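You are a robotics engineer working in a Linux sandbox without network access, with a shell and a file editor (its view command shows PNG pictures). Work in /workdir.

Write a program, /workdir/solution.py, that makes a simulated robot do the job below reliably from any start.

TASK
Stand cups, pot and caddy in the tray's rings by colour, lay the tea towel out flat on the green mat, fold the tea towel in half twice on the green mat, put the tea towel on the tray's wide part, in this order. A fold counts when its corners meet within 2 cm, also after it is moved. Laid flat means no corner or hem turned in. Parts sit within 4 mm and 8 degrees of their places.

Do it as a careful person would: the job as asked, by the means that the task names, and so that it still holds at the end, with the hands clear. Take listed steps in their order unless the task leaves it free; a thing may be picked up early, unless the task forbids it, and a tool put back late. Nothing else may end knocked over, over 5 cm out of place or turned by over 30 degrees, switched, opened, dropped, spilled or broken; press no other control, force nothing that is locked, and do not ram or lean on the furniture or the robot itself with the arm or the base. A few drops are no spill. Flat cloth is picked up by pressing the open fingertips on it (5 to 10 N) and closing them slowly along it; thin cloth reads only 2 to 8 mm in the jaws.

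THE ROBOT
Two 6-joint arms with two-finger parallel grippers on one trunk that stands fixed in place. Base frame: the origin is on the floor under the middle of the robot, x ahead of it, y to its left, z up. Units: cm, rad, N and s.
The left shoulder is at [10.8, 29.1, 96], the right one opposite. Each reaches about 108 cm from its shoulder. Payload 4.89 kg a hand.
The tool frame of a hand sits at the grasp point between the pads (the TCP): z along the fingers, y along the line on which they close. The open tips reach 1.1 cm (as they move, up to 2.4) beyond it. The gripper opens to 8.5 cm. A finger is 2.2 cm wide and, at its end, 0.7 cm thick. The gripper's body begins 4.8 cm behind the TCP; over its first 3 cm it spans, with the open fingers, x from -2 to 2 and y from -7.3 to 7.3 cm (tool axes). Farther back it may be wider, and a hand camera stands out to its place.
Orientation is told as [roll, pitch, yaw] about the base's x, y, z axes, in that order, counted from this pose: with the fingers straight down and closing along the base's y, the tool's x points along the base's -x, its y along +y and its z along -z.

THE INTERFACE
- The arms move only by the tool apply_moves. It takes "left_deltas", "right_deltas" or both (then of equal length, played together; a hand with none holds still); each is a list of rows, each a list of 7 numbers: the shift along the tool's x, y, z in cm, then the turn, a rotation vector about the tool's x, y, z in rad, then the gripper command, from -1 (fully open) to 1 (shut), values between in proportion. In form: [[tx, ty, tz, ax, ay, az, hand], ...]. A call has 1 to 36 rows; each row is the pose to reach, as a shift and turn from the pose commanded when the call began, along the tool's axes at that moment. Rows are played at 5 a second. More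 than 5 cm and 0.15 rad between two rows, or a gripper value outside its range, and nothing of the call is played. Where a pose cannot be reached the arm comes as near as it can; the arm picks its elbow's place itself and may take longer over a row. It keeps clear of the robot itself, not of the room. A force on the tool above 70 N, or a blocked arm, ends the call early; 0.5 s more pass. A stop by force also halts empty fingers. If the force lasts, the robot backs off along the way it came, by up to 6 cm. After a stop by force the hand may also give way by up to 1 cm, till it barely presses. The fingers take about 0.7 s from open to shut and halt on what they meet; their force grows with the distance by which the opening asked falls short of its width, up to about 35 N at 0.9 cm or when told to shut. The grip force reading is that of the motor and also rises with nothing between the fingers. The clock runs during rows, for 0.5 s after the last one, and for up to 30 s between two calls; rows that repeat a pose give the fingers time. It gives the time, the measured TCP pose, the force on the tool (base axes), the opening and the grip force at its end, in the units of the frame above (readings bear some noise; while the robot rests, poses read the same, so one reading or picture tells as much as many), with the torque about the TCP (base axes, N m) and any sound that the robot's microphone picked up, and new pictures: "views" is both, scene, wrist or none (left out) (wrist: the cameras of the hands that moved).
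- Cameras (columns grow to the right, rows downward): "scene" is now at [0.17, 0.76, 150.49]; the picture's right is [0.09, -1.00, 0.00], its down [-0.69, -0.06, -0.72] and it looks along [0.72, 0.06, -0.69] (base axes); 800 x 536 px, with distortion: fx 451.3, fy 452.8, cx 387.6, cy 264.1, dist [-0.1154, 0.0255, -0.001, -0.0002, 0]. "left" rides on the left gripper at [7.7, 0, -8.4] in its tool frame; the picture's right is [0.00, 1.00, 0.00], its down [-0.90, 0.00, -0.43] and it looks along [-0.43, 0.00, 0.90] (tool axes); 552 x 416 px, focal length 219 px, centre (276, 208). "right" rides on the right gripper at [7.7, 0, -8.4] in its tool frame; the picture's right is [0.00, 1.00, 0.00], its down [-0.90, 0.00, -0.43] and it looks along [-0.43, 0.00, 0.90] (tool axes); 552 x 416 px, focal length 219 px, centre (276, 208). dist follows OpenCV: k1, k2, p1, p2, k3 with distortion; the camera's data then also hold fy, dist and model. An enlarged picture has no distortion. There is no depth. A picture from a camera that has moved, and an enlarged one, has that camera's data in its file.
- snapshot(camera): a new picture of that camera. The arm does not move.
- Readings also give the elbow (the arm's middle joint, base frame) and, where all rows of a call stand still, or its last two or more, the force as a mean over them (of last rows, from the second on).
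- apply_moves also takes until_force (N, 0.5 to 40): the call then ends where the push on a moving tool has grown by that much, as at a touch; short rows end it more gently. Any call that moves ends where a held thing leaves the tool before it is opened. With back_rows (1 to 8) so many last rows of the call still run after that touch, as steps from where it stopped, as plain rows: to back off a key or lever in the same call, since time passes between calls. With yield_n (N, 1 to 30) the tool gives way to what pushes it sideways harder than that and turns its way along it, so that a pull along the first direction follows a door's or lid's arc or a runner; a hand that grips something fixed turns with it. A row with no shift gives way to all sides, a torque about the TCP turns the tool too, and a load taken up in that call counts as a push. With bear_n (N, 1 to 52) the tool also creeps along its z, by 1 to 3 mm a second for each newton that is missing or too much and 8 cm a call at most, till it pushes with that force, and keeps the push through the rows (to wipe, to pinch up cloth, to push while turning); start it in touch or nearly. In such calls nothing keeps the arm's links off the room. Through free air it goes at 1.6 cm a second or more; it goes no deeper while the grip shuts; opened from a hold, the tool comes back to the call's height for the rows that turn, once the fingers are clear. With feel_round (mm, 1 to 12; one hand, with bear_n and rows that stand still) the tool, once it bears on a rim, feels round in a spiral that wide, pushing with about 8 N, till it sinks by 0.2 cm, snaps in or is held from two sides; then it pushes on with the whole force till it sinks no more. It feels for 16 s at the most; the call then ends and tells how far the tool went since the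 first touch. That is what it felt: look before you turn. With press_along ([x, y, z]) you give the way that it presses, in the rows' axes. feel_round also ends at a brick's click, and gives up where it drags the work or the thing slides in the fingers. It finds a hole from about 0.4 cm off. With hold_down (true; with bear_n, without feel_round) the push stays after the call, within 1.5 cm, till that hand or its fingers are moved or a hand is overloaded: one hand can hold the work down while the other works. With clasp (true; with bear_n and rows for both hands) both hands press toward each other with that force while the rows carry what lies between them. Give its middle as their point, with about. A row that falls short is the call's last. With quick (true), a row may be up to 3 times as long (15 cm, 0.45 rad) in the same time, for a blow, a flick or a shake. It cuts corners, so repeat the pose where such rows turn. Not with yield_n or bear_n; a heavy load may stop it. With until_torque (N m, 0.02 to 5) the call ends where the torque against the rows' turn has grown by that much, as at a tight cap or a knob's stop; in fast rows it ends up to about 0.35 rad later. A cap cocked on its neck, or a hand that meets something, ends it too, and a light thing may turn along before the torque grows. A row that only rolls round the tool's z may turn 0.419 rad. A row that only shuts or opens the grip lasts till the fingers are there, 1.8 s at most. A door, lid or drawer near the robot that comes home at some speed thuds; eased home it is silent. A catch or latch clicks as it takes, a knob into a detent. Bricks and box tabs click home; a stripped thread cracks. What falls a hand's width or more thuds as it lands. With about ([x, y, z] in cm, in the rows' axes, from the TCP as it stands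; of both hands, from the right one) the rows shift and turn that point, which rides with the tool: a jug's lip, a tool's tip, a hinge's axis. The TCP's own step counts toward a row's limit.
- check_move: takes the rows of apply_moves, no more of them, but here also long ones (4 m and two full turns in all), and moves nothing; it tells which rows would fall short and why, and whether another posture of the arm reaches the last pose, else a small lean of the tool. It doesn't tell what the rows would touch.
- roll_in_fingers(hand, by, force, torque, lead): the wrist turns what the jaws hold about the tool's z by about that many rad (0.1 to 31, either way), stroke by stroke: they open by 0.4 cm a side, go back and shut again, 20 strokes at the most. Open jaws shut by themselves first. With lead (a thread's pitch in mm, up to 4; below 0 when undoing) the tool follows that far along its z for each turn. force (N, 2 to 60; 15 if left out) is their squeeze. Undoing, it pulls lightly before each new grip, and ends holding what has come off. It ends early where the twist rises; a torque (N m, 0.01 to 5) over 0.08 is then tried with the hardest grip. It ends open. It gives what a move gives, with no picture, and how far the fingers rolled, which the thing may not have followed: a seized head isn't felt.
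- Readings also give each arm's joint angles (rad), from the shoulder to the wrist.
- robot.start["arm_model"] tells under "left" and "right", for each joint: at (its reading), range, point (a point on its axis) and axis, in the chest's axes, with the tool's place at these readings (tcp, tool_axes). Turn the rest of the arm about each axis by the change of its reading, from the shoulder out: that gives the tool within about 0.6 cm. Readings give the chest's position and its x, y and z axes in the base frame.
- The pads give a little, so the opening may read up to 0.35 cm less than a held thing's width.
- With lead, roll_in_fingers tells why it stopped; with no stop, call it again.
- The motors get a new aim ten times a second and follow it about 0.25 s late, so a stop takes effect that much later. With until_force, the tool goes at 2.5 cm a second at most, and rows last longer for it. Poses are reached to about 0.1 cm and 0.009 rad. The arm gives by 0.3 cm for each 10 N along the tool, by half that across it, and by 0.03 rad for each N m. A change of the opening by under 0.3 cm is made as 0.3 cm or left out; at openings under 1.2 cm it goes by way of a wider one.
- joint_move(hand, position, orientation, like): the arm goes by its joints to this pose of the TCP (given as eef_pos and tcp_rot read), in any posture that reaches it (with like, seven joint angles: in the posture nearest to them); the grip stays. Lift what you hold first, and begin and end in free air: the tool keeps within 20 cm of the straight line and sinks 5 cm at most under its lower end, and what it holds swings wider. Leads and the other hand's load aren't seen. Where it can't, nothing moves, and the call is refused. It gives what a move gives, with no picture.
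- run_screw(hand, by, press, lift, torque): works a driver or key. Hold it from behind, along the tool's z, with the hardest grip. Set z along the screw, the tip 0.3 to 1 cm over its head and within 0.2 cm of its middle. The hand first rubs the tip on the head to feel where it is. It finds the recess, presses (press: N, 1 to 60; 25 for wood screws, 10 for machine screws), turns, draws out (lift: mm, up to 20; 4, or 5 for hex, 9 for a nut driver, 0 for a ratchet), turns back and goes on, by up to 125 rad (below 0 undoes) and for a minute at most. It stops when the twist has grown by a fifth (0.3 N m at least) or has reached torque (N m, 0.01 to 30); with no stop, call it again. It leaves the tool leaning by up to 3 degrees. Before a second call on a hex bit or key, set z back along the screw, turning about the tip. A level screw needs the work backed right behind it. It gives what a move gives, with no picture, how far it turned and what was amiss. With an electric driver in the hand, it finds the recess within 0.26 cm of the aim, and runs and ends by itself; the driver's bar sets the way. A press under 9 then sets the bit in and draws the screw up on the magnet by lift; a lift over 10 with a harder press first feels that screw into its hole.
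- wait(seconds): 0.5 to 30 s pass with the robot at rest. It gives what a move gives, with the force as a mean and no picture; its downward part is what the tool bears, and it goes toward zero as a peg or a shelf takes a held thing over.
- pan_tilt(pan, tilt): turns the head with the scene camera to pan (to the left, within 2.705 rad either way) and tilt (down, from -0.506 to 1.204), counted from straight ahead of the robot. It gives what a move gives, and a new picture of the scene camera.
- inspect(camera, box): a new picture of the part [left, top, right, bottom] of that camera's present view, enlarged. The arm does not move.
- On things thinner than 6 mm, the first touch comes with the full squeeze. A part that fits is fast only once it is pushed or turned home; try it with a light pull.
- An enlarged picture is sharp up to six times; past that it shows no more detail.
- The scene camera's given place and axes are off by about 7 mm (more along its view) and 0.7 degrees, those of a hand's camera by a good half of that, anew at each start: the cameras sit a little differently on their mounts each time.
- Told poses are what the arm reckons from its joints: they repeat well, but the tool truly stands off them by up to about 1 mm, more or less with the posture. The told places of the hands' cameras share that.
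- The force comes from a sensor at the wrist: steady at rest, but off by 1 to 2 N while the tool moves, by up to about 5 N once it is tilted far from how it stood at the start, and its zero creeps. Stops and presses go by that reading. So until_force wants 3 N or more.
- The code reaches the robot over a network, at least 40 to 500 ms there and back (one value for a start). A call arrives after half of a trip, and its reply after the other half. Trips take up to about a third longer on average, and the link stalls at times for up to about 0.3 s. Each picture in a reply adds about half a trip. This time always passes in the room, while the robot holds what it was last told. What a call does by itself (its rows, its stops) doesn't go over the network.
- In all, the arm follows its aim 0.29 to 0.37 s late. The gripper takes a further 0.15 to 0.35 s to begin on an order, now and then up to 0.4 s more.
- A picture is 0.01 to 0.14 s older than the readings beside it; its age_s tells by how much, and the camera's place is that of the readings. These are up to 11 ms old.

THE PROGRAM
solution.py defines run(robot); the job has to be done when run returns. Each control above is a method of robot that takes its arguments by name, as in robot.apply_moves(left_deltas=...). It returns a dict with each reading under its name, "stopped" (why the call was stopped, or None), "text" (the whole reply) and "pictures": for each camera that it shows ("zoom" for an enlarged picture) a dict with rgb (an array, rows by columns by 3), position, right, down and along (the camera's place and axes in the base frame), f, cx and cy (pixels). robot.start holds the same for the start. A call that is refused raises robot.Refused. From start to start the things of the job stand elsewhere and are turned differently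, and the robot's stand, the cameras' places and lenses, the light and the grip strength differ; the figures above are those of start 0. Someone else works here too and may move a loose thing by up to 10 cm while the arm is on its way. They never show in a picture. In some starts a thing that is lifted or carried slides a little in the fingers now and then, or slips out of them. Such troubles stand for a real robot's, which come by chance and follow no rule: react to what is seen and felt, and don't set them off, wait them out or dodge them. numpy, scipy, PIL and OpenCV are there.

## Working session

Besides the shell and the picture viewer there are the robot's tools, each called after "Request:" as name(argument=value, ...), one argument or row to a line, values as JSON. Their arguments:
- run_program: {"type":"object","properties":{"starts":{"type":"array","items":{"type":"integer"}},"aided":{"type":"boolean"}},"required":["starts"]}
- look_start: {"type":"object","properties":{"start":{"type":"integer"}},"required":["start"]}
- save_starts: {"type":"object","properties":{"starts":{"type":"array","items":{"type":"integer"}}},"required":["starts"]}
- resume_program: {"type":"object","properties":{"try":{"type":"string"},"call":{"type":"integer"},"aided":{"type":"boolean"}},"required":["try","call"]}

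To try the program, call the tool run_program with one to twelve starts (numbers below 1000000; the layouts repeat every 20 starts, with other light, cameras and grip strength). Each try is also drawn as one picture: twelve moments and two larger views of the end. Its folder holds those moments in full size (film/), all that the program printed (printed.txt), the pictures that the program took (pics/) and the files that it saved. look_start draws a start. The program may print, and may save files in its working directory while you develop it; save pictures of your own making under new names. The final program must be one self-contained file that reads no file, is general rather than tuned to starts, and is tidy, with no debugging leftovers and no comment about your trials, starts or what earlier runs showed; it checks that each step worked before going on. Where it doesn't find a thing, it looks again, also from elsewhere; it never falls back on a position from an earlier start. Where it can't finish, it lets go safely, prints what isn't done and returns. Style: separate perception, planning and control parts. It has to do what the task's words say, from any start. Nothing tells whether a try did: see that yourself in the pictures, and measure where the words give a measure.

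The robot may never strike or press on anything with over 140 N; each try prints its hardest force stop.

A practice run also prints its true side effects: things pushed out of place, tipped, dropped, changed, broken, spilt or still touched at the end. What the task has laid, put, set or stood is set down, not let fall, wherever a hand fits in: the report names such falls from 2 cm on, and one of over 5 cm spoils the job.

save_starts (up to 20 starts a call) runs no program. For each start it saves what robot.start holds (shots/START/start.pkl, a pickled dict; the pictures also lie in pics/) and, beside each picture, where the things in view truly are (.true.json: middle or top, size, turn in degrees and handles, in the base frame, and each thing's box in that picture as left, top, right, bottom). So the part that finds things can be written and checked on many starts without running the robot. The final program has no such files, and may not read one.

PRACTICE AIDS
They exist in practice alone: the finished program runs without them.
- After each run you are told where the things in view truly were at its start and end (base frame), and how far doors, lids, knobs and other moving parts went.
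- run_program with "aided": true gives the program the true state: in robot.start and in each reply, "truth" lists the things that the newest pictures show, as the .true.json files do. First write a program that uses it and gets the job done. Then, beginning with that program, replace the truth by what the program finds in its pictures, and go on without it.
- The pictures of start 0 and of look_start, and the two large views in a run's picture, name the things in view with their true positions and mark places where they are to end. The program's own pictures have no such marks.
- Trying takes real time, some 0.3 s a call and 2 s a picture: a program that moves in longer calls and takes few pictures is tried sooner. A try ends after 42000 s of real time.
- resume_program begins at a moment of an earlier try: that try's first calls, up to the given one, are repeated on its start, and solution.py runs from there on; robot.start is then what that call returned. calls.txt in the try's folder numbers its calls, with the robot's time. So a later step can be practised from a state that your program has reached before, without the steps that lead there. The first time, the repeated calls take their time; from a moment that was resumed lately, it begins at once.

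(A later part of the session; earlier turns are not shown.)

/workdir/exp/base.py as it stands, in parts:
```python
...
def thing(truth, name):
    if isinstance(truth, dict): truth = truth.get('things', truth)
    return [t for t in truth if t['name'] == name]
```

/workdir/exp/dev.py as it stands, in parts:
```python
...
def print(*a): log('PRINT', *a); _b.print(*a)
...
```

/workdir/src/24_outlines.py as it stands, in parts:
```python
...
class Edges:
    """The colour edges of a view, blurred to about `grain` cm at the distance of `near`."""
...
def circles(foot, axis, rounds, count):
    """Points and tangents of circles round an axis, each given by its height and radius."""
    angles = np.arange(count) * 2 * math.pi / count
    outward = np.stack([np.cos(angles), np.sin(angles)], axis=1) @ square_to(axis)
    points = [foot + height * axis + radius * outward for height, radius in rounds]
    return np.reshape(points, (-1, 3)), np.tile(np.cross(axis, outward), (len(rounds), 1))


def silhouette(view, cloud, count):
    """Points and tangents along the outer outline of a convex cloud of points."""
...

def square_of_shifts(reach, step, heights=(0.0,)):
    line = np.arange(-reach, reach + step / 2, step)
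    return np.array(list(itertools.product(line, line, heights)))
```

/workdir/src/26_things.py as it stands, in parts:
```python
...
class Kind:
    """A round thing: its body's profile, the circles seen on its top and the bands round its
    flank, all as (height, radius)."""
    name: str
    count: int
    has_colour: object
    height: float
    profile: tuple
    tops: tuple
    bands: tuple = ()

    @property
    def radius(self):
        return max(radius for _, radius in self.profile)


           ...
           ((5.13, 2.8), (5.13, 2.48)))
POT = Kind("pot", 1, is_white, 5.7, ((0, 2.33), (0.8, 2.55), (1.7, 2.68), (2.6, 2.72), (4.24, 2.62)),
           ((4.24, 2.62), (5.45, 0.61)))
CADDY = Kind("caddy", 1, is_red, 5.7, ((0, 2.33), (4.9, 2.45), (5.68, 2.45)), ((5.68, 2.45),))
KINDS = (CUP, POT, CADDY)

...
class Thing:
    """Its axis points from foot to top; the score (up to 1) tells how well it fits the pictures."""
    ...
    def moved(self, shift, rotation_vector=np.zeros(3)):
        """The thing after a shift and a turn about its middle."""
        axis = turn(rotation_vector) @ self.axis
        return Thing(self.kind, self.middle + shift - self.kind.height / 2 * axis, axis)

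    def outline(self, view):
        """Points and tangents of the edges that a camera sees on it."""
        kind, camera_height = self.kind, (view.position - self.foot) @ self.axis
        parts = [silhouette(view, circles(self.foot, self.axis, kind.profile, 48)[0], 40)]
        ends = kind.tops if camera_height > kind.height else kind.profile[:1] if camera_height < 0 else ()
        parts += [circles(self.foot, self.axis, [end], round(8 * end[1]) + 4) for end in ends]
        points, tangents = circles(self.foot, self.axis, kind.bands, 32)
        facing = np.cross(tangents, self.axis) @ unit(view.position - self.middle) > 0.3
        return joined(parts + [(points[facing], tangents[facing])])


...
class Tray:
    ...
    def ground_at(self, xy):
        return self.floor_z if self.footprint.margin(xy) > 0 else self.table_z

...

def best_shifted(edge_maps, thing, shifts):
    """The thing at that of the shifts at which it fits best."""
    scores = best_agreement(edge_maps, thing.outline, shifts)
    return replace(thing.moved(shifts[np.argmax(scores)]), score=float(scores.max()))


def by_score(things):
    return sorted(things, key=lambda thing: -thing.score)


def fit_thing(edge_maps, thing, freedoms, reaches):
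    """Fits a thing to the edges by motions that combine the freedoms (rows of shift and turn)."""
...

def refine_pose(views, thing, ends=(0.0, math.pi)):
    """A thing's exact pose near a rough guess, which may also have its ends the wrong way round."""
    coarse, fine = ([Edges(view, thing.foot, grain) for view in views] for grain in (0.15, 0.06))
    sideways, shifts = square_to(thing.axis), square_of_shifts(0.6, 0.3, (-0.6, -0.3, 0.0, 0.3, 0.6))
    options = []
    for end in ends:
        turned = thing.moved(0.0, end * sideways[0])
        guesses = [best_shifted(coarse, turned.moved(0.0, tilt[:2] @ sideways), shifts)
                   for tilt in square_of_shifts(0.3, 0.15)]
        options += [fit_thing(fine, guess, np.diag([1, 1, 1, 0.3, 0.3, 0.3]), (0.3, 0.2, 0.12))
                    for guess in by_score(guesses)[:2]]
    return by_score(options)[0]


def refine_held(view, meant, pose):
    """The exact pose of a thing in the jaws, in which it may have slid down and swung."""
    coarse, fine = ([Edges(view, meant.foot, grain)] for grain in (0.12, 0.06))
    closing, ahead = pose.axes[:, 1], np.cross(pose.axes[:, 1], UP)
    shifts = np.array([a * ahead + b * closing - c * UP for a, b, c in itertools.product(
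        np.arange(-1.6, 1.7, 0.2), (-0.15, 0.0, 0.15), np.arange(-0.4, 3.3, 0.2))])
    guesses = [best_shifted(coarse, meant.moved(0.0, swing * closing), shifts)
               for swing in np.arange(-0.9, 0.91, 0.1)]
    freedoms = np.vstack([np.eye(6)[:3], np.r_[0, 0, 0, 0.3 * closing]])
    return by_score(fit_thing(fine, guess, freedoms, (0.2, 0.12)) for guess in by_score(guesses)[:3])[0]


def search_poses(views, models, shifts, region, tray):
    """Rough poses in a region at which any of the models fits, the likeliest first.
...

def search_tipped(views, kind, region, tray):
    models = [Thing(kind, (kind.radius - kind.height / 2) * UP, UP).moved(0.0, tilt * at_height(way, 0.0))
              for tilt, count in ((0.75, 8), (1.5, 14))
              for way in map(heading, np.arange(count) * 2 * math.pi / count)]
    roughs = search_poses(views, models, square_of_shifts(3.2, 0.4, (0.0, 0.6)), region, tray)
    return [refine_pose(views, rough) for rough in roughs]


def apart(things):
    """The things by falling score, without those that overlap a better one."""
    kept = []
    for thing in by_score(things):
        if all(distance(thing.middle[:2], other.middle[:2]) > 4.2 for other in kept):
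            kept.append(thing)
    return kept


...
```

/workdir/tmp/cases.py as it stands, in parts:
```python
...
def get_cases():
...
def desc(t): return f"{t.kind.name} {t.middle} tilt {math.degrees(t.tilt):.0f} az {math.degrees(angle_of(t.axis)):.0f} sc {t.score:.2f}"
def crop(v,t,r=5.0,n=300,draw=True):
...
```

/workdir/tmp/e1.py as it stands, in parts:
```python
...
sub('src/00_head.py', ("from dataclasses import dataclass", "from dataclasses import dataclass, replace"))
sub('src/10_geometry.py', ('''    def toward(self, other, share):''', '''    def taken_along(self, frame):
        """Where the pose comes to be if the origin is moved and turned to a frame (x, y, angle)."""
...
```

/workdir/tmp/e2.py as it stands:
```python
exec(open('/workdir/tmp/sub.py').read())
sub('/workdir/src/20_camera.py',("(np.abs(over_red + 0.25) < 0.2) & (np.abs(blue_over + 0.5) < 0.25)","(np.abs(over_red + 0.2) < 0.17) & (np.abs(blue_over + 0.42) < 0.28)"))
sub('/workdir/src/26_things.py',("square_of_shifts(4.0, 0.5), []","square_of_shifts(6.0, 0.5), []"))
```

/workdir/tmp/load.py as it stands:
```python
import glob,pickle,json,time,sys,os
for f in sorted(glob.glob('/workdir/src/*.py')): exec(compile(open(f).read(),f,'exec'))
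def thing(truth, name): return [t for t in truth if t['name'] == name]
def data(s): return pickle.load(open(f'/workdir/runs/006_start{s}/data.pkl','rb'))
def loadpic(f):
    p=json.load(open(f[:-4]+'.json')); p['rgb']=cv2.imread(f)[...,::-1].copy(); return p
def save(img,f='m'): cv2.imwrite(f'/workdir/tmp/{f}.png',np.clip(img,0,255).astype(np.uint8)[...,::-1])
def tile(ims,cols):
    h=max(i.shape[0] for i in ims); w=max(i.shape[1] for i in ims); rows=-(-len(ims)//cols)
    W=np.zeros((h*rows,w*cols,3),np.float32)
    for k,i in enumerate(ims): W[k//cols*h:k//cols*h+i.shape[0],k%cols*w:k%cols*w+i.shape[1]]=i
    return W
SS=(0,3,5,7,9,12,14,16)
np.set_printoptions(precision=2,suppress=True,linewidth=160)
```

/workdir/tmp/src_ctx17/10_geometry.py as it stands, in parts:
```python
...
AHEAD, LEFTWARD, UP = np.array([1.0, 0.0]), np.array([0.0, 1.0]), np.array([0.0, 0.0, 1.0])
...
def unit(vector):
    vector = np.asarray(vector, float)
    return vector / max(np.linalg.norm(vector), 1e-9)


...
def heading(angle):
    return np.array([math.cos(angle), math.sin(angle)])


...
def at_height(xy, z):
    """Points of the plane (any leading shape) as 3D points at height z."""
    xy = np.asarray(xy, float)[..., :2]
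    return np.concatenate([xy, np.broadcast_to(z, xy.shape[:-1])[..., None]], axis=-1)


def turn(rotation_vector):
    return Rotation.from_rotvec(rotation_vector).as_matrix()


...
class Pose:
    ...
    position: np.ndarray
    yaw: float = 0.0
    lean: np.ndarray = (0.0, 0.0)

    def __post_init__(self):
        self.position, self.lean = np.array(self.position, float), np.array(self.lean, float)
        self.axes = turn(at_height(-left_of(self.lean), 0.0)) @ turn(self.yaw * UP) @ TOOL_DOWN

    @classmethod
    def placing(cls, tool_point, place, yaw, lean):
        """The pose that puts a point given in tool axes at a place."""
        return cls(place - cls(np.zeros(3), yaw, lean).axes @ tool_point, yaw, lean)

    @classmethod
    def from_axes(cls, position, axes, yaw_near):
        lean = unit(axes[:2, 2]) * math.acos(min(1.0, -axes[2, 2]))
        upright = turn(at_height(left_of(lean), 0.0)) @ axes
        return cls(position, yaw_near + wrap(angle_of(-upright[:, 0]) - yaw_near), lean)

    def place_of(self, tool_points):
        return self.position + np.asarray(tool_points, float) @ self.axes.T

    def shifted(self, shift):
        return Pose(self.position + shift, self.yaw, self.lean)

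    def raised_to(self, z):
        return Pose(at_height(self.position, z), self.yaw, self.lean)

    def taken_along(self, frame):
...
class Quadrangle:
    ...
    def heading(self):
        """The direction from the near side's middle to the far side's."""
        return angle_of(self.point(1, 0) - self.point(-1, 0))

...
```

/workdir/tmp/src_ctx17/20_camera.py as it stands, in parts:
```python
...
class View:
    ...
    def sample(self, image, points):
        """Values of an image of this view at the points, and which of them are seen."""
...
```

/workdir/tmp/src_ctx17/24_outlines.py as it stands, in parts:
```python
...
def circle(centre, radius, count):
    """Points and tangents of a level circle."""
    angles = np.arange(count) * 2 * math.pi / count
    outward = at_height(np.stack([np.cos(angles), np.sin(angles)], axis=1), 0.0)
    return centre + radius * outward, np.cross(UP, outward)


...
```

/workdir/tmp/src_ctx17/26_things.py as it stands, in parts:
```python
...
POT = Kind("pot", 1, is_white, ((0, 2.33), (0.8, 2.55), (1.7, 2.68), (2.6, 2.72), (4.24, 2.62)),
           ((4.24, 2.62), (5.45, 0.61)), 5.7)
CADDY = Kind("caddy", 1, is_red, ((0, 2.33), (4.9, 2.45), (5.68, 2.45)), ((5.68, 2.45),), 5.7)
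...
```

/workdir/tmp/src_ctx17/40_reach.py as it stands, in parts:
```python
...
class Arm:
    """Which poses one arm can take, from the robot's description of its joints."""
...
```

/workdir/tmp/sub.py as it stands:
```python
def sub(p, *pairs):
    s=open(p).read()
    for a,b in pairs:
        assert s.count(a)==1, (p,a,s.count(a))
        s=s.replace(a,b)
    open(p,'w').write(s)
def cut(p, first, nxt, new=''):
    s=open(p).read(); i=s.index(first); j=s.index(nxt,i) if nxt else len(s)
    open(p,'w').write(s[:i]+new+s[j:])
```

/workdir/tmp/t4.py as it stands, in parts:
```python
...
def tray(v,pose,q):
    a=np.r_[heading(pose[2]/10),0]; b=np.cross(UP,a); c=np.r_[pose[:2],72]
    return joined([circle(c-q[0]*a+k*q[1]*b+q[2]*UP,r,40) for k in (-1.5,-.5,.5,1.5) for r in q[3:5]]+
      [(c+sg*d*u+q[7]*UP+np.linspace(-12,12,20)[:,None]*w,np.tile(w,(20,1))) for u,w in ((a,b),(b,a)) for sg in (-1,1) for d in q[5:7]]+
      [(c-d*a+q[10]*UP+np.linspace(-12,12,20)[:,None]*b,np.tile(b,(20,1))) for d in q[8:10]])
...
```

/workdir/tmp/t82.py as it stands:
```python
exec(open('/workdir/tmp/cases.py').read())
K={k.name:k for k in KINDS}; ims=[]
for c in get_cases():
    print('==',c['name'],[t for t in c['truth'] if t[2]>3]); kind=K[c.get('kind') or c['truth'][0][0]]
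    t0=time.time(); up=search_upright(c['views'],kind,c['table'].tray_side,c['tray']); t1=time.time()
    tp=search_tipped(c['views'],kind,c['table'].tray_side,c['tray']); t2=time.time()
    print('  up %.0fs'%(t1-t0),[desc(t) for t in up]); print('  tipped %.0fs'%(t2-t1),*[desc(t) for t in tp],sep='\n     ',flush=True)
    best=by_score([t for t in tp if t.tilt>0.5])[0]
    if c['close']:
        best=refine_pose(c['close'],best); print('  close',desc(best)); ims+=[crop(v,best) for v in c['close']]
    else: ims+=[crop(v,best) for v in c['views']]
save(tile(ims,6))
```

View /workdir/tmp/m.png

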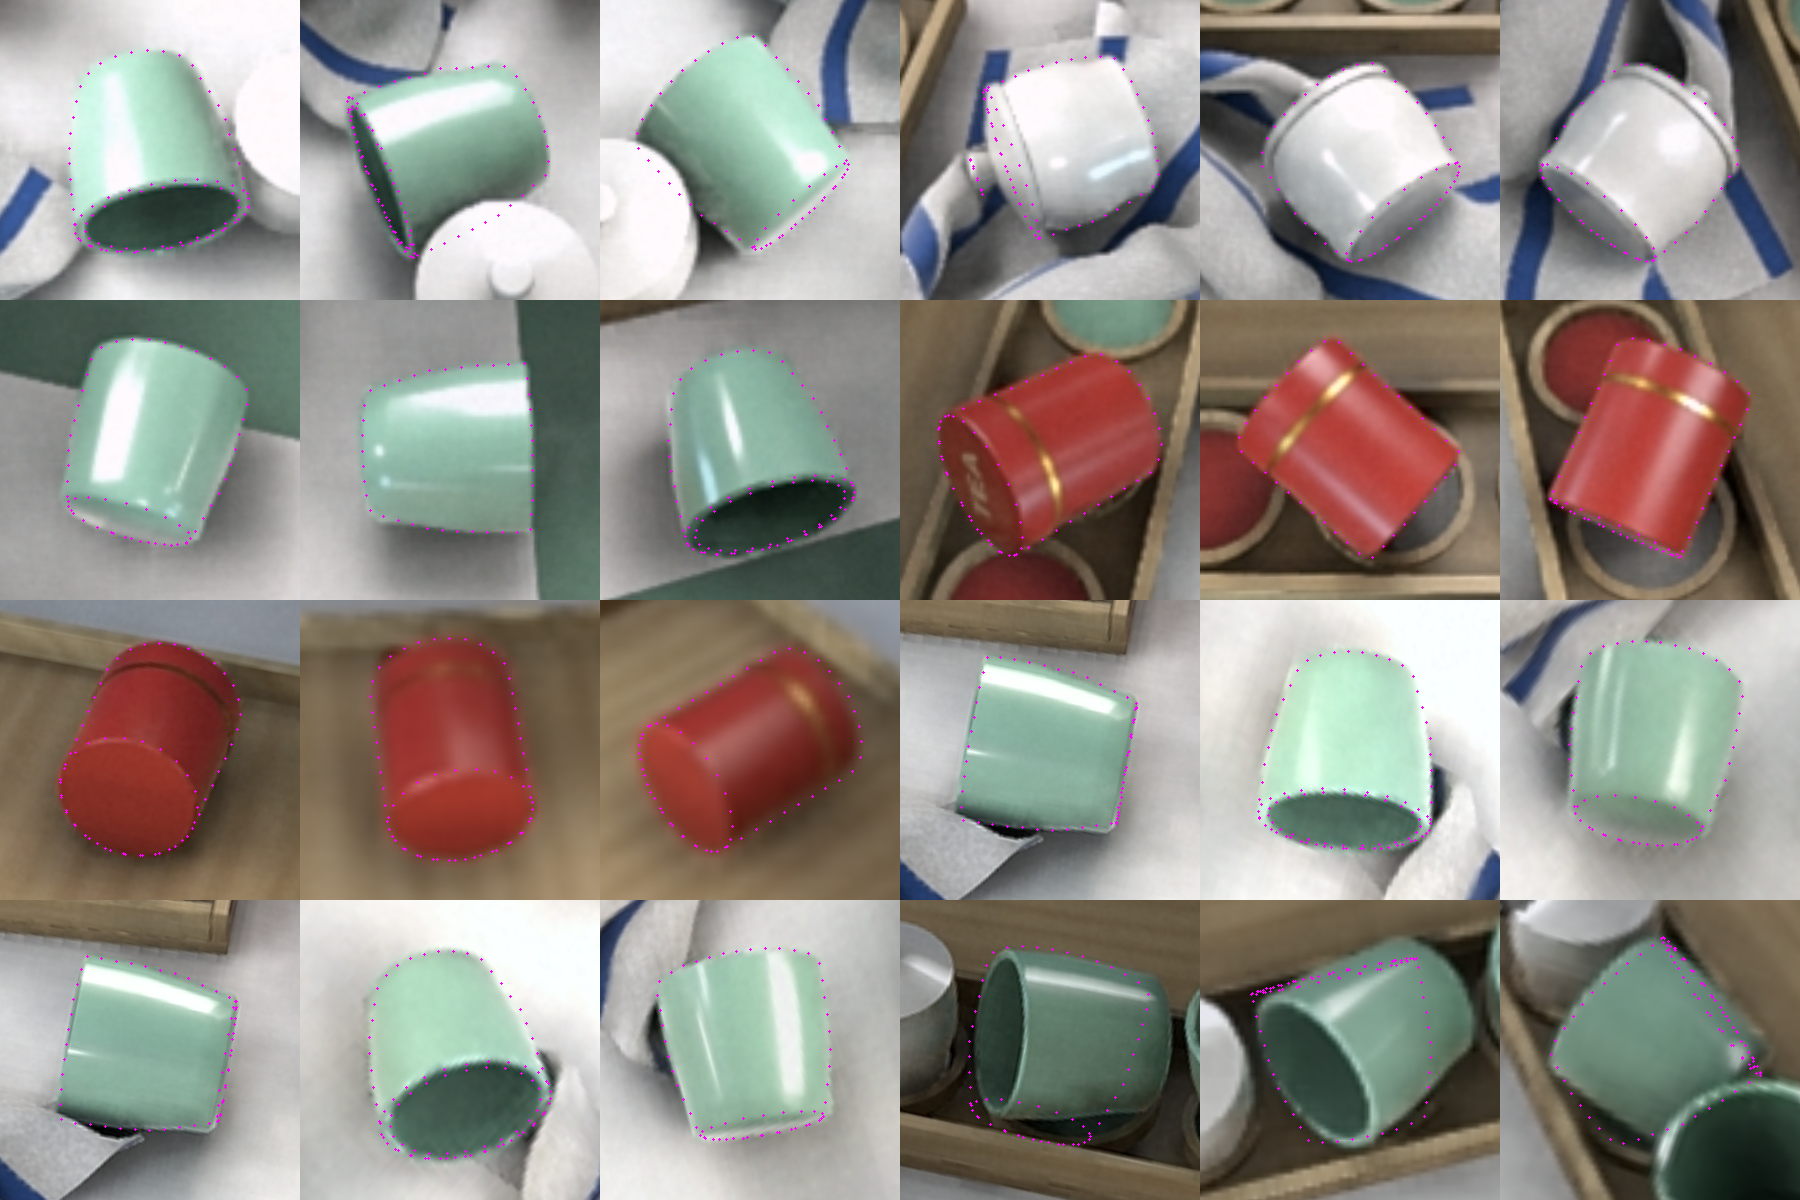

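```bash
cd /workdir; cat tmp/t70.py | head -40; python3 - <<'E'
import pickle
C=pickle.load(open('/workdir/tmp/calibs.pkl','rb'))
print(len(C),[c['fo'][-11:] for c in C]); c=C[0]; print(type(c['rest']),len(c['rest']), str(c['rest'][0])[:100], str(c['tray'])[:200])
E
grep -h "survey_tea_set" runs/041*/log.txt | grep -o "array([^)]*), 0\.[0-9]*" | awk '{print $NF}' | sort -n | head -20 | tr '\n' ' '
```

```text
exec(open('/workdir/tmp/load.py').read())
def replay_calib(folder):
    fs=sorted(glob.glob(folder+'/pics/*.png')); 
    lg=open(folder+'/log.txt').read()
    import re
    z=float(re.search(r'touch_table ([\d.]+)',lg).group(1))
    names=[os.path.basename(f)[:-4] for f in fs]
    iz=[i for i,n in enumerate(names) if 'zoom' in n][0]
    cal=fs[iz-8:iz]; pics={'right':[loadpic(f) for f in cal if 'right' in f],'left':[loadpic(f) for f in cal if 'left' in f],'scene':[loadpic(fs[iz])]}
    sc=loadpic([f for f in fs[:iz] if 'scene' in f][-1]); mat=find_mat(View(sc,white=white_of(loadpic(fs[2])['rgb'])),z)
    W={};M={}
    for cam,shots in pics.items():
        op=FULLY_OPEN if cam in HANDS else None
        W[cam]=table_white([View(s,opening=op) for s in shots],mat,z)
        M[cam],mat,mf=calibrate_mount(shots,W[cam],op,mat,z)
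    return Table(z,mat),W,M,fs[iz+1:]
def mk(f,W,M,op=8.5):
    cam='left' if 'left' in f else 'scene'
    return View(loadpic(f),M[cam],W[cam],op if cam=='left' else None)
if __name__=='__main__' and len(sys.argv)>1:
    ims=[]
    for fo in sys.argv[1:]:
        table,W,M,rest=replay_calib('/workdir/runs/'+fo); print(W)
        views=[mk(f,W,M) for f in rest[:3]]
        for v in views:
            t=TopView(v,*table.tray_side,table.z+1.2,0.2); ims.append((t.rgb*t.seen[...,None])[::-1,::-1])
        for v in views:
            t=TopView(v,*table.tray_side,table.z+1.2,0.2); ims.append((np.repeat((is_wood(t.rgb)&t.seen)[...,None],3,2)*255.)[::-1,::-1])
    save(tile(ims,3))
24 ['026_start22', '026_start23', '026_start24', '026_start26', '026_start29', '026_start32', '026_start35', '026_start37', '026_start47', '026_start51', '026_start53', '026_start56', '038_start60', '038_start61', '038_start62', '038_start63', '038_start64', '038_start65', '038_start66', '038_start67', '038_start68', '038_start69', '038_start70', '038_start71']
<class 'list'> 207 /workdir/runs/026_start22/pics/029_zoom.png {'centre': array([94.6, 36.7]), 'yaw': -0.017453292519943295, 'table_z': 72.06752655318607}
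0.48 0.49 0.53 0.53 0.56 0.57 0.57 0.58 0.58 0.58 0.59 0.6 0.6 0.6 0.6 0.6 0.6 0.6 0.61 0.61 
```

```bash
cd /workdir; cat > tmp/t83.py <<'E'
exec(open('/workdir/tmp/cases.py').read())
cs=get_cases()
def mkthing(kind,mid,tilt,az):
    ax=np.r_[math.sin(tilt)*heading(az),math.cos(tilt)]; return Thing(kind,np.array(mid)-kind.height/2*ax,ax)
for c,t in ((cs[3],mkthing(CADDY,[85.02,41.99,75.61],math.radians(77),math.radians(49))),(cs[1],mkthing(POT,[74.91,29.51,74.83],math.radians(91),math.radians(36)))):
    t=refine_pose(c['close'],t); print(desc(t))
    for v in c['close']:
        out=unit(np.cross(np.cross(t.axis,v.position-t.middle),t.axis)); hs=np.arange(3.0,5.01,0.1)
        col,_=v.sample(v.rgb,t.foot+hs[:,None]*t.axis+(t.kind.radius-0.04)*out); print(np.int32(col[:,1]))
print(hs)
E
python3 tmp/t83.py
```

```text
caddy [85.03 41.99 75.61] tilt 77 az 49 sc 0.77
[ 62  61  62  61  63  63  62  61  61  61  64  76 103 105  80  66  63  63  62  63  65]
[64 65 66 63 62 63 64 65 63 64 65 70 80 83 80 72 65 64 64 64 64]
[ 76  74  76  76  76  76  75  75  76  78  81  95 140 145 116  85  76  77  78  77  76]
pot [74.9  29.51 74.84] tilt 91 az 36 sc 0.58
[232 234 235 234 235 234 232 236 225 180 202 218 217 212 211 209 209 204 203 190 139]
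[239 239 237 234 232 236 234 199 165 192 213 204 180 157 146 156 166 172 179 186 191]
[238 234 231 230 229 229 213 158 183 230 237 217 185 180 190 166 139 143 152 157 160]
[3.  3.1 3.2 3.3 3.4 3.5 3.6 3.7 3.8 3.9 4.  4.1 4.2 4.3 4.4 4.5 4.6 4.7 4.8 4.9 5. ]
```

```bash
cd /workdir; python3 - <<'E'
exec(open('tmp/sub.py').read())
p='src/26_things.py'
sub(p,("""           ((4.24, 2.62), (5.45, 0.61)))
CADDY = Kind("caddy", 1, is_red, 5.7, ((0, 2.33), (4.9, 2.45), (5.68, 2.45)), ((5.68, 2.45),))
""","""           ((4.24, 2.62), (5.45, 0.61)), ((3.8, 2.6),))
CADDY = Kind("caddy", 1, is_red, 5.7, ((0, 2.33), (4.9, 2.45), (5.68, 2.45)),
             ((5.68, 2.45),), ((4.25, 2.45),))
"""),
("""    @property
    def middle(self):
        return self.foot + self.kind.height / 2 * self.axis
""","""    @classmethod
    def around(cls, kind, middle, axis):
        return cls(kind, middle - kind.height / 2 * axis, axis)

    @property
    def middle(self):
        return self.foot + self.kind.height / 2 * self.axis

    @property
    def body(self):
        \"\"\"A cloud of points on its flank.\"\"\"
        return circles(self.foot, self.axis, self.kind.profile, 48)[0]
"""),
("""        axis = turn(rotation_vector) @ self.axis
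        return Thing(self.kind, self.middle + shift - self.kind.height / 2 * axis, axis)
""","""        return Thing.around(self.kind, self.middle + shift, turn(rotation_vector) @ self.axis)
"""),
("silhouette(view, circles(self.foot, self.axis, kind.profile, 48)[0], 40)","silhouette(view, self.body, 40)"))
cut(p,"def refine_pose(","def refine_held(",'''def refine_pose(edge_maps, thing):
    """A thing's exact place and axis near a guess."""
    return fit_thing(edge_maps, thing, np.diag([1, 1, 1, 0.3, 0.3, 0.3]), (0.3, 0.2, 0.12))


def find_pose(views, rough, tray):
    """The exact pose, whichever way up, of a thing whose middle is roughly known.

    Its score is lowered if its colour doesn't fill its outline or if it can't be resting there.
    """
    def judged(thing):
        clearance = thing.body[:, 2].min() - tray.ground_at(thing.middle)
        belief = min(colour_fill(views, thing) / 0.75, 1.0) * (-0.8 < clearance < 3.5)
        return replace(thing, score=thing.score * belief)

    coarse, fine = ([Edges(view, rough.middle, grain) for view in views] for grain in (0.18, 0.06))
    shifts = square_of_shifts(1.2, 0.4, (-0.8, -0.4, 0.0, 0.4, 0.8))
    guesses = by_score(best_shifted(coarse, Thing.around(rough.kind, rough.middle, axis), shifts)
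                       for axis in directions(200))[:5]
    guesses += [best_shifted(coarse, Thing.around(rough.kind, guess.middle, -guess.axis), shifts)
                for guess in guesses[:2]]
    return by_score(judged(refine_pose(fine, guess)) for guess in guesses)[0]


''')
sub(p,("def best_shifted(",'''def colour_fill(views, thing):
    """How much of the inside of a thing's outline has its kind's colour in the views."""
    matching, shown = 0, 0
    for view in views:
        rim = silhouette(view, thing.body, 24)[0]
        colours, seen = view.sample(view.rgb, np.vstack([thing.middle, 0.85 * rim + 0.15 * thing.middle]))
        matching, shown = matching + (thing.kind.has_colour(colours) & seen).sum(), shown + seen.sum()
    return matching / max(shown, 24)


def best_shifted('''))
cut(p,"def search_tipped(","def apart(",'''def search_tipped(views, kind, region, tray):
    models = [Thing.around(kind, kind.radius * UP, axis) for axis in directions(36) if 0 < axis[2] < 0.9]
    roughs = search_poses(views, models, square_of_shifts(3.2, 0.4, (0.0, 0.8)), region, tray)
    return [thing for thing in (find_pose(views, rough, tray) for rough in roughs) if thing.tilt > 0.3]


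''')
sub('src/24_outlines.py',("def square_of_shifts(",'''def directions(count):
    """Directions that are evenly spread over all of space."""
    heights, angles = 1 - (2 * np.arange(count) + 1) / count, np.arange(count) * math.pi * (3 - 5 ** 0.5)
    return at_height(np.sqrt(1 - heights ** 2)[:, None] * heading(angles).T, heights)


def square_of_shifts('''))
sub('src/10_geometry.py',("return np.array([math.cos(angle), math.sin(angle)])","return np.array([np.cos(angle), np.sin(angle)])"))
E
cat > tmp/t82.py <<'E'
exec(open('/workdir/tmp/cases.py').read())
K={k.name:k for k in KINDS}; ims=[]
def flip(views,t):
    fine=[Edges(v,t.middle,0.06) for v in views]; co=[Edges(v,t.middle,0.18) for v in views]
    g=best_shifted(co,Thing.around(t.kind,t.middle,-t.axis),square_of_shifts(1.6,0.2,(-0.4,0,0.4)))
    return round(refine_pose(fine,g).score,2)
for c in get_cases()[int(sys.argv[1])::2]:
    print('==',c['name'],[t for t in c['truth'] if t[2]>3]); kind=K[c.get('kind') or c['truth'][0][0]]
    t1=time.time(); tp=search_tipped(c['views'],kind,c['table'].tray_side,c['tray']); t2=time.time()
    print('  tipped %.0fs'%(t2-t1),*[desc(t)+' fill %.2f'%colour_fill(c['views'],t) for t in tp],sep='\n     ',flush=True)
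    best=by_score([t for t in tp if t.tilt>0.5])[0]; print('  flipped',flip(c['views'],best))
    if c['close']:
        best=find_pose(c['close'][::2],best,c['tray']); print('  close',desc(best),'flipped',flip(c['close'][::2],best)); ims+=[crop(v,best) for v in c['close']]
    else: ims+=[crop(v,best) for v in c['views']]
save(tile(ims,6),'m'+sys.argv[1])
E
export OMP_NUM_THREADS=1; python3 tmp/t82.py 0 > tmp/o0.txt 2>&1 & python3 tmp/t82.py 1 > tmp/o1.txt 2>&1; wait; cat tmp/o0.txt tmp/o1.txt
```

```text
== d0 [('small tea cup', [64.0, 24.0, 74.6], 85)]
  tipped 24s
     cup [82.94 27.17 74.96] tilt 74 az -96 sc 0.16 fill 0.25
     cup [83.85 32.95 74.56] tilt 125 az 39 sc 0.00 fill 0.12
     cup [63.97 24.49 74.5 ] tilt 80 az 115 sc 0.49 fill 0.79
     cup [108.27   1.09  73.49] tilt 29 az -5 sc 0.00 fill 0.52
  flipped 0.43
  close cup [64.06 24.18 74.65] tilt 88 az 113 sc 0.63 flipped 0.35
== d2 [('small tea cup', [87.1, 14.7, 74.6], 85), ('sugar pot', [74.8, 29.3, 74.7], 90)]
  tipped 24s
     cup [87.12 14.73 74.67] tilt 87 az -91 sc 0.72 fill 0.96
     cup [83.34 25.65 74.62] tilt 80 az 83 sc 0.13 fill 0.17
     cup [83.11 33.13 74.9 ] tilt 90 az -0 sc 0.10 fill 0.17
     cup [100.71 -13.61  77.08] tilt 38 az 7 sc 0.41 fill 0.82
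     cup [104.11   1.96  75.87] tilt 24 az 17 sc 0.24 fill 0.61
  flipped 0.57
  close cup [87.15 14.78 74.7 ] tilt 87 az -91 sc 0.80 flipped 0.37
== 60 [('caddy', (104, 33, 75), 90)]
  tipped 13s
     caddy [101.51  31.85  74.93] tilt 91 az 4 sc 0.73 fill 0.99
     caddy [104.68  47.03  74.25] tilt 118 az 57 sc 0.00 fill 0.09
     caddy [109.42  34.76  75.21] tilt 152 az 158 sc 0.03 fill 0.12
  flipped 0.67
== 75 [('cup', (70.5, 13.0, 74.6), 85)]
  tipped 24s
     cup [81.85 22.38 75.07] tilt 63 az 3 sc 0.21 fill 0.36
     cup [70.6  13.25 74.59] tilt 81 az 96 sc 0.65 fill 0.89
     cup [102.73 -25.94  75.58] tilt 33 az -6 sc 0.53 fill 0.83
     cup [103.83  -0.68  74.14] tilt 88 az -90 sc 0.29 fill 0.92
  flipped 0.53
== d1 [('sugar pot', [74.8, 29.3, 74.7], 90)]
  tipped 29s
     pot [74.89 29.49 74.7 ] tilt 90 az 36 sc 0.65 fill 1.00
     pot [84.1  40.1  74.47] tilt 52 az -175 sc 0.00 fill 0.37
     pot [67.48 44.83 74.06] tilt 97 az -162 sc 0.47 fill 0.76
     pot [71.45 35.58 74.34] tilt 109 az 119 sc 0.35 fill 0.83
  flipped 0.49
  close pot [73.76 28.65 74.52] tilt 102 az -143 sc 0.55 flipped 0.45
== d3 [('small tea cup', [87.1, 14.7, 74.6], 85), ('sugar pot', [74.8, 29.3, 74.7], 90), ('tea caddy', [85.0, 41.9, 75.6], 77)]
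  tipped 10s
     caddy [85.07 41.91 75.72] tilt 76 az 49 sc 0.63 fill 0.97
     caddy [83.18 45.14 76.08] tilt 32 az 93 sc 0.24 fill 0.44
     caddy [91.26 48.98 74.2 ] tilt 50 az 86 sc 0.00 fill 0.08
  flipped 0.49
  close caddy [85.01 41.94 75.62] tilt 75 az 49 sc 0.71 flipped 0.54
== 75 [('cup', (70.5, 13.0, 74.6), 85)]
  tipped 24s
     cup [70.61 12.94 74.74] tilt 88 az 93 sc 0.63 fill 0.91
     cup [107.2  -16.28  75.3 ] tilt 41 az -0 sc 0.17 fill 0.41
     cup [102.02  -1.04  74.45] tilt 97 az -83 sc 0.34 fill 0.96
  flipped 0.49
== 79 [('cup', (79.6, 23.9, 75.5), 12), ('cup', (78.9, 30.7, 75.4), 80)]
  tipped 23s
     cup [79.04 30.65 75.58] tilt 76 az 124 sc 0.76 fill 1.00
     cup [99.63  8.73 73.02] tilt 101 az -90 sc 0.00 fill 1.00
     cup [56.46  8.61 75.14] tilt 79 az 90 sc 0.42 fill 1.00
     cup [100.    -2.17  75.27] tilt 20 az 24 sc 0.18 fill 0.60
  flipped 0.58
```

```bash
cd /workdir; cat > tmp/t83.py <<'E'
exec(open('/workdir/tmp/cases.py').read())
cs=get_cases()
def mkthing(kind,mid,tilt,az):
    ax=np.r_[math.sin(tilt)*heading(az),math.cos(tilt)]; return Thing(kind,np.array(mid)-kind.height/2*ax,ax)
c=cs[1]; t=mkthing(POT,[74.91,29.51,74.83],math.radians(91),math.radians(36)); ims=[]
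for v in [c['close'][0]]+c['views']+c['close'][1:]:
    side=unit(np.cross(t.axis,v.position-t.middle)); print(math.degrees(math.acos(unit(v.position-t.middle)@t.axis)))
    h=np.linspace(6.5,-1,450); r=np.linspace(-3.75,3.75,450)
    im=np.ascontiguousarray(np.clip(v.sample(v.rgb,t.foot+h[:,None,None]*t.axis+r[None,:,None]*side)[0],0,255).astype(np.uint8))
    for a in range(-1,7):
        for b in range(-3,4): cv2.circle(im,(int((b+3.75)*60),int((6.5-a)*60)),2,(255,0,0),-1)
    ims.append(im)
save(tile(ims,3))
E
python3 tmp/t83.py
```

```text
82.51214808270201
135.33515776469744
93.28038387041052
111.9745551824306
110.42353481488904
110.54932770511128
```

View /workdir/tmp/m.png

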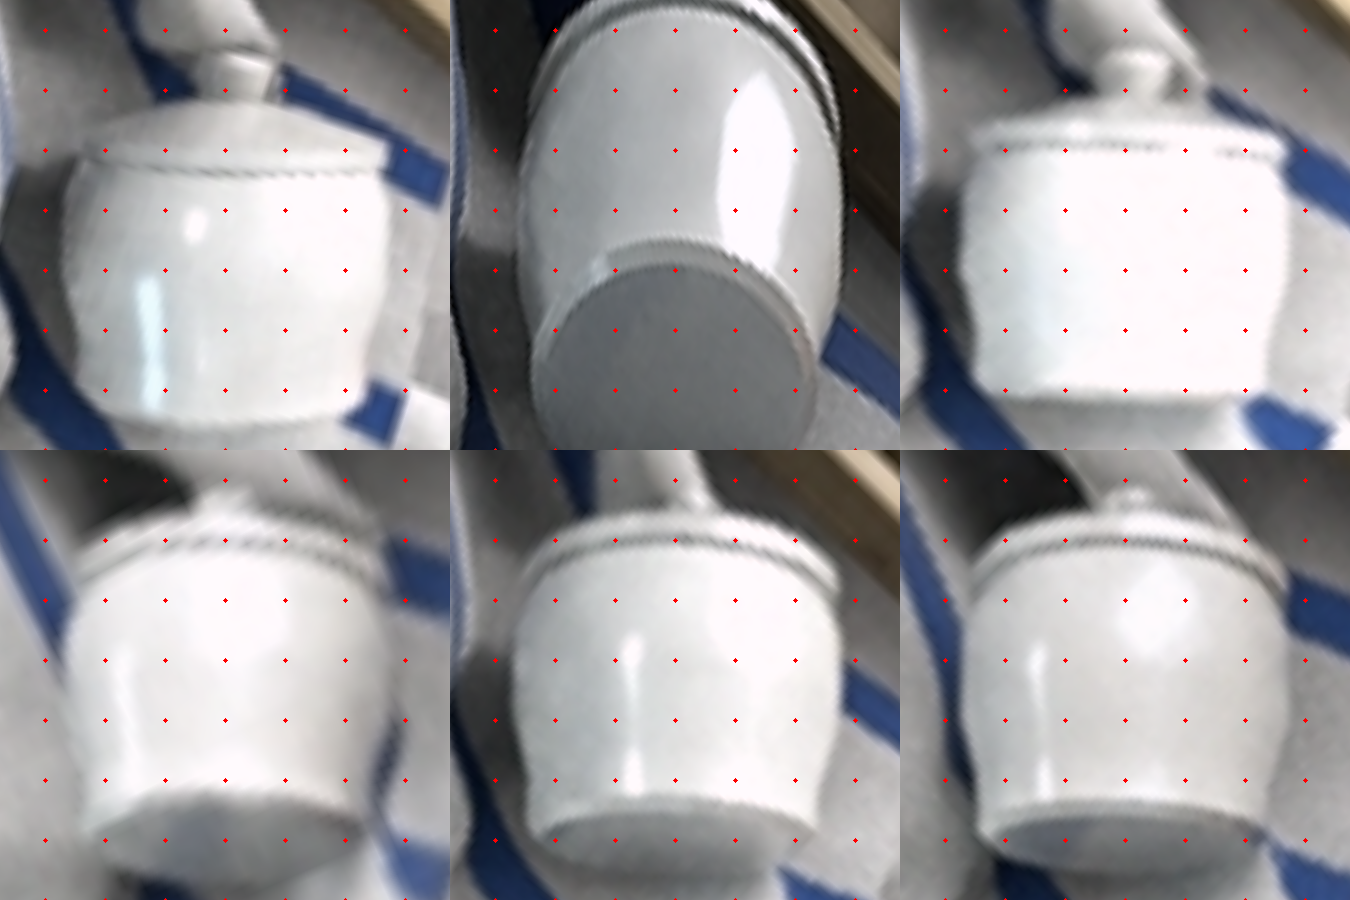

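```bash
cd /workdir; python3 - <<'E'
exec(open('tmp/sub.py').read())
p='src/26_things.py'
sub(p,("""POT = Kind("pot", 1, is_white, 5.7, ((0, 2.33), (0.8, 2.55), (1.7, 2.68), (2.6, 2.72), (4.24, 2.62)),
           ((4.24, 2.62), (5.45, 0.61)), ((3.8, 2.6),))
""","""POT = Kind("pot", 1, is_white, 5.7,
           ((0, 2.33), (0.8, 2.55), (1.7, 2.68), (2.6, 2.72), (4.24, 2.62), (4.7, 1.6), (4.95, 0.5)),
           ((4.24, 2.62), (5.45, 0.61)), ((3.93, 2.58),))
"""))
E
cat > tmp/t84.py <<'E'
exec(open('/workdir/tmp/cases.py').read())
cs=get_cases()
def mkthing(kind,mid,tilt,az):
    ax=np.r_[math.sin(tilt)*heading(az),math.cos(tilt)]; return Thing(kind,np.array(mid)-kind.height/2*ax,ax)
def flip(views,t):
    fine=[Edges(v,t.middle,0.06) for v in views]; co=[Edges(v,t.middle,0.18) for v in views]
    g=best_shifted(co,Thing.around(t.kind,t.middle,-t.axis),square_of_shifts(1.6,0.2,(-0.4,0,0.4)))
    return round(refine_pose(fine,g).score,2)
for c,t in ((cs[1],mkthing(POT,[74.91,29.51,74.83],math.radians(91),math.radians(36))),(cs[3],mkthing(CADDY,[85.02,41.99,75.61],math.radians(77),math.radians(49)))):
  for n,vs in (('survey',c['views']),('close02',c['close'][::2]),('close01',c['close'][:2]),('close12',c['close'][1:]),('close3',c['close']),('all',c['views']+c['close'])):
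    b=find_pose(vs,t,c['tray']); print(n,desc(b),flip(vs,b),flush=True)
E
python3 tmp/t84.py
```

```text
survey pot [74.91 29.41 74.66] tilt 90 az 35 sc 0.62 0.48
close02 pot [74.89 29.5  74.82] tilt 92 az 35 sc 0.59 0.47
close01 pot [74.37 28.75 73.86] tilt 160 az -91 sc 0.57 0.55
close12 pot [74.87 29.48 74.95] tilt 90 az 37 sc 0.64 0.48
close3 pot [74.9  29.5  74.84] tilt 91 az 36 sc 0.55 0.44
all pot [74.89 29.48 74.84] tilt 89 az 37 sc 0.59 0.49
survey caddy [85.09 41.94 75.73] tilt 76 az 49 sc 0.64 0.49
close02 caddy [85.   41.94 75.6 ] tilt 75 az 49 sc 0.70 0.53
close01 caddy [85.04 41.91 75.42] tilt 81 az 48 sc 0.63 0.48
close12 caddy [85.02 42.   75.57] tilt 77 az 49 sc 0.62 0.53
close3 caddy [85.01 41.98 75.62] tilt 77 az 49 sc 0.63 0.48
all caddy [85.03 41.95 75.68] tilt 77 az 49 sc 0.63 0.5
```

```bash
cd /workdir; ls shots | tr '\n' ' '; python3 - <<'E'
exec(open('/workdir/tmp/load.py').read())
st=pickle.load(open('/workdir/shots/0/start.pkl','rb')); m=st['arm_model']['left']
for k in ('at','range','point','axis','tcp'): print(k,np.array(m[k]))
a=Arm(st,'left'); print(a.span,a.wrist_length,a.hand_length,a.side_offset,a.base)
E
grep -n "Obstacles\|obstacles_for\|\.things\|\.foot" src/4[4-7]*.py src/62*.py src/7[4-6]*.py src/30*.py; sed -n 1,60p tmp/kin2.py; cat shots/0/pics/*scene*.true.json | head -c 1500
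```

```text
0 1 10 11 12 13 14 15 16 17 18 19 2 3 4 5 6 7 8 9 at [-0.36  0.18  0.    1.64  1.82  1.57 -0.35]
range [[-2.97  2.97]
 [-1.66  1.95]
 [ 0.    0.  ]
 [ 0.03  2.86]
 [-1.15  4.76]
 [-2.97  2.97]
 [-3.05  3.05]]
point [[ 6.   42.    0.  ]
 [10.81 29.06  0.  ]
 [10.81 29.06  0.  ]
 [13.45 44.02 41.8 ]
 [49.   57.23 31.9 ]
 [53.43 45.32 31.9 ]
 [62.79 48.79 21.89]]
axis [[ 0.    0.   -1.  ]
 [-0.35  0.94  0.  ]
 [ 0.    0.    0.  ]
 [-0.35  0.94  0.  ]
 [ 0.35 -0.94  0.  ]
 [ 0.94  0.35 -0.  ]
 [ 0.    0.    1.  ]]
tcp [62.78 48.77  7.69]
81.69471226245227 9.996331999999999 24.196164999999997 -13.4035371740607 [ 6.01 42.   96.  ]
src/74_towel.py:52:    pinch = plan_fetch(rig.arms, hand, spots, tea_set.obstacles_for(None), misses)
src/76_folds.py:105:    view = rig.look("scene", at_height(tea_set.tray.footprint.corners(8.0), table.z))
src/76_folds.py:106:    if refine_tray([view], tea_set.tray, tea_set.things)[1] < 0.35:
exec(open('/workdir/tmp/load.py').read())
Rot=Rotation
exec(open('/workdir/exp/kin.py').read().split('def leaning')[0])
st=pickle.load(open('/workdir/shots/0/start.pkl','rb'))
AM={h:ArmModel(st['arm_model'][h],np.array(st['chest position']),st['chest axes']) for h in HANDS}
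for m in AM.values(): m.true_range=m.range.copy(); m.range=m.range.copy(); m.range[3,0]=-3
ARMS={h:Arm(st,h) for h in HANDS}
def follow(h,poses):
    m=AM[h]; q=m.at.copy(); cur=Pose(m.tcp); out=[]
    for p in poses:
        for s in np.linspace(0,1,6)[1:]:
            pp=cur.toward(p,s); q2=m.inverse(pp.position,pp.axes,q)
            if q2 is None: return out+[None]
            q=q2
        cur=p; out.append(q)
    return out
def seg_d(a0,a1,b0,b1):
    A=np.linspace(a0,a1,9); B=np.linspace(b0,b1,9); return np.linalg.norm(A[:,None]-B,axis=2).min()
def parts(h,q):
    tcp,R,P,A=AM[h].forward(q)
    w1=P[4]; ax=A[3]; w2=tcp-24.2*R[:,2]
    inn=unit(P[4]-P[3])
    return dict(w1=(w1,w1),w2=(w2,w2),hand=(w2,tcp-8*R[:,2]),link=(w1,w2),w1cap=(w1,w1+4*unit(np.dot(P[4]-P[3],ax)*ax)))
def gaps(ql,qr):
    L,R=parts('left',ql),parts('right',qr)
    return {k:round(seg_d(*L[k],*R[k]),1) for k in L}
{"time_s": 0.0, "things": [{"name": "tea tray", "centre": [95.0, 37.6, 73.0], "size": [28.4, 28.4, 2.0], "yaw": -90.0, "tilt": 0, "foot_top_z": [72.0, 74.0], "box": [215, 185, 344, 262]}, {"name": "small tea cup", "centre": [75.8, 15.7, 74.6], "size": [5.6, 5.5, 5.2], "yaw": 102.0, "tilt": 0, "foot_top_z": [72.0, 77.2], "box": [340, 255, 364, 286]}, {"name": "small tea cup", "centre": [94.4, 15.8, 74.6], "size": [5.6, 5.5, 5.2], "yaw": -115.0, "tilt": 0, "foot_top_z": [72.0, 77.2], "box": [351, 208, 373, 233]}, {"name": "sugar pot", "centre": [66.0, 18.6, 74.8], "size": [5.4, 5.4, 5.7], "yaw": -113.0, "tilt": 0, "foot_top_z": [72.0, 77.7], "box": [321, 288, 345, 317]}, {"name": "tea caddy", "centre": [85.2, 15.7, 74.8], "size": [5.0, 5.0, 5.7], "yaw": 167.0, "tilt": 0, "foot_top_z": [72.0, 77.7], "box": [347, 229, 368, 258]}, {"name": "tea towel", "centre": [72.8, 36.7, 73.8], "corners":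 [[78.2, 22.4, 72.1], [71.5, 49.4, 72.2], [66.4, 48.2, 72.4], [69.4, 26.0, 72.1]], "top_z": 78.1, "own_corners": [[71.5, 49.4, 72.2], [67.0, 41.7, 72.1], [78.2, 22.4, 72.1], [68.9, 30.4, 74.0]], "lies_open": 0.19, "box": [208, 254, 330, 301]}, {"name": "green mat", "top": [89.0, -15.2, 72.0], "size": [54.0, 52.0], "yaw": -90.0}, {"name": "tray's wide part", "top": [95.0, 33.8, 72.6], "size": [19.4, 27.0], "yaw": -90.0}]}
```

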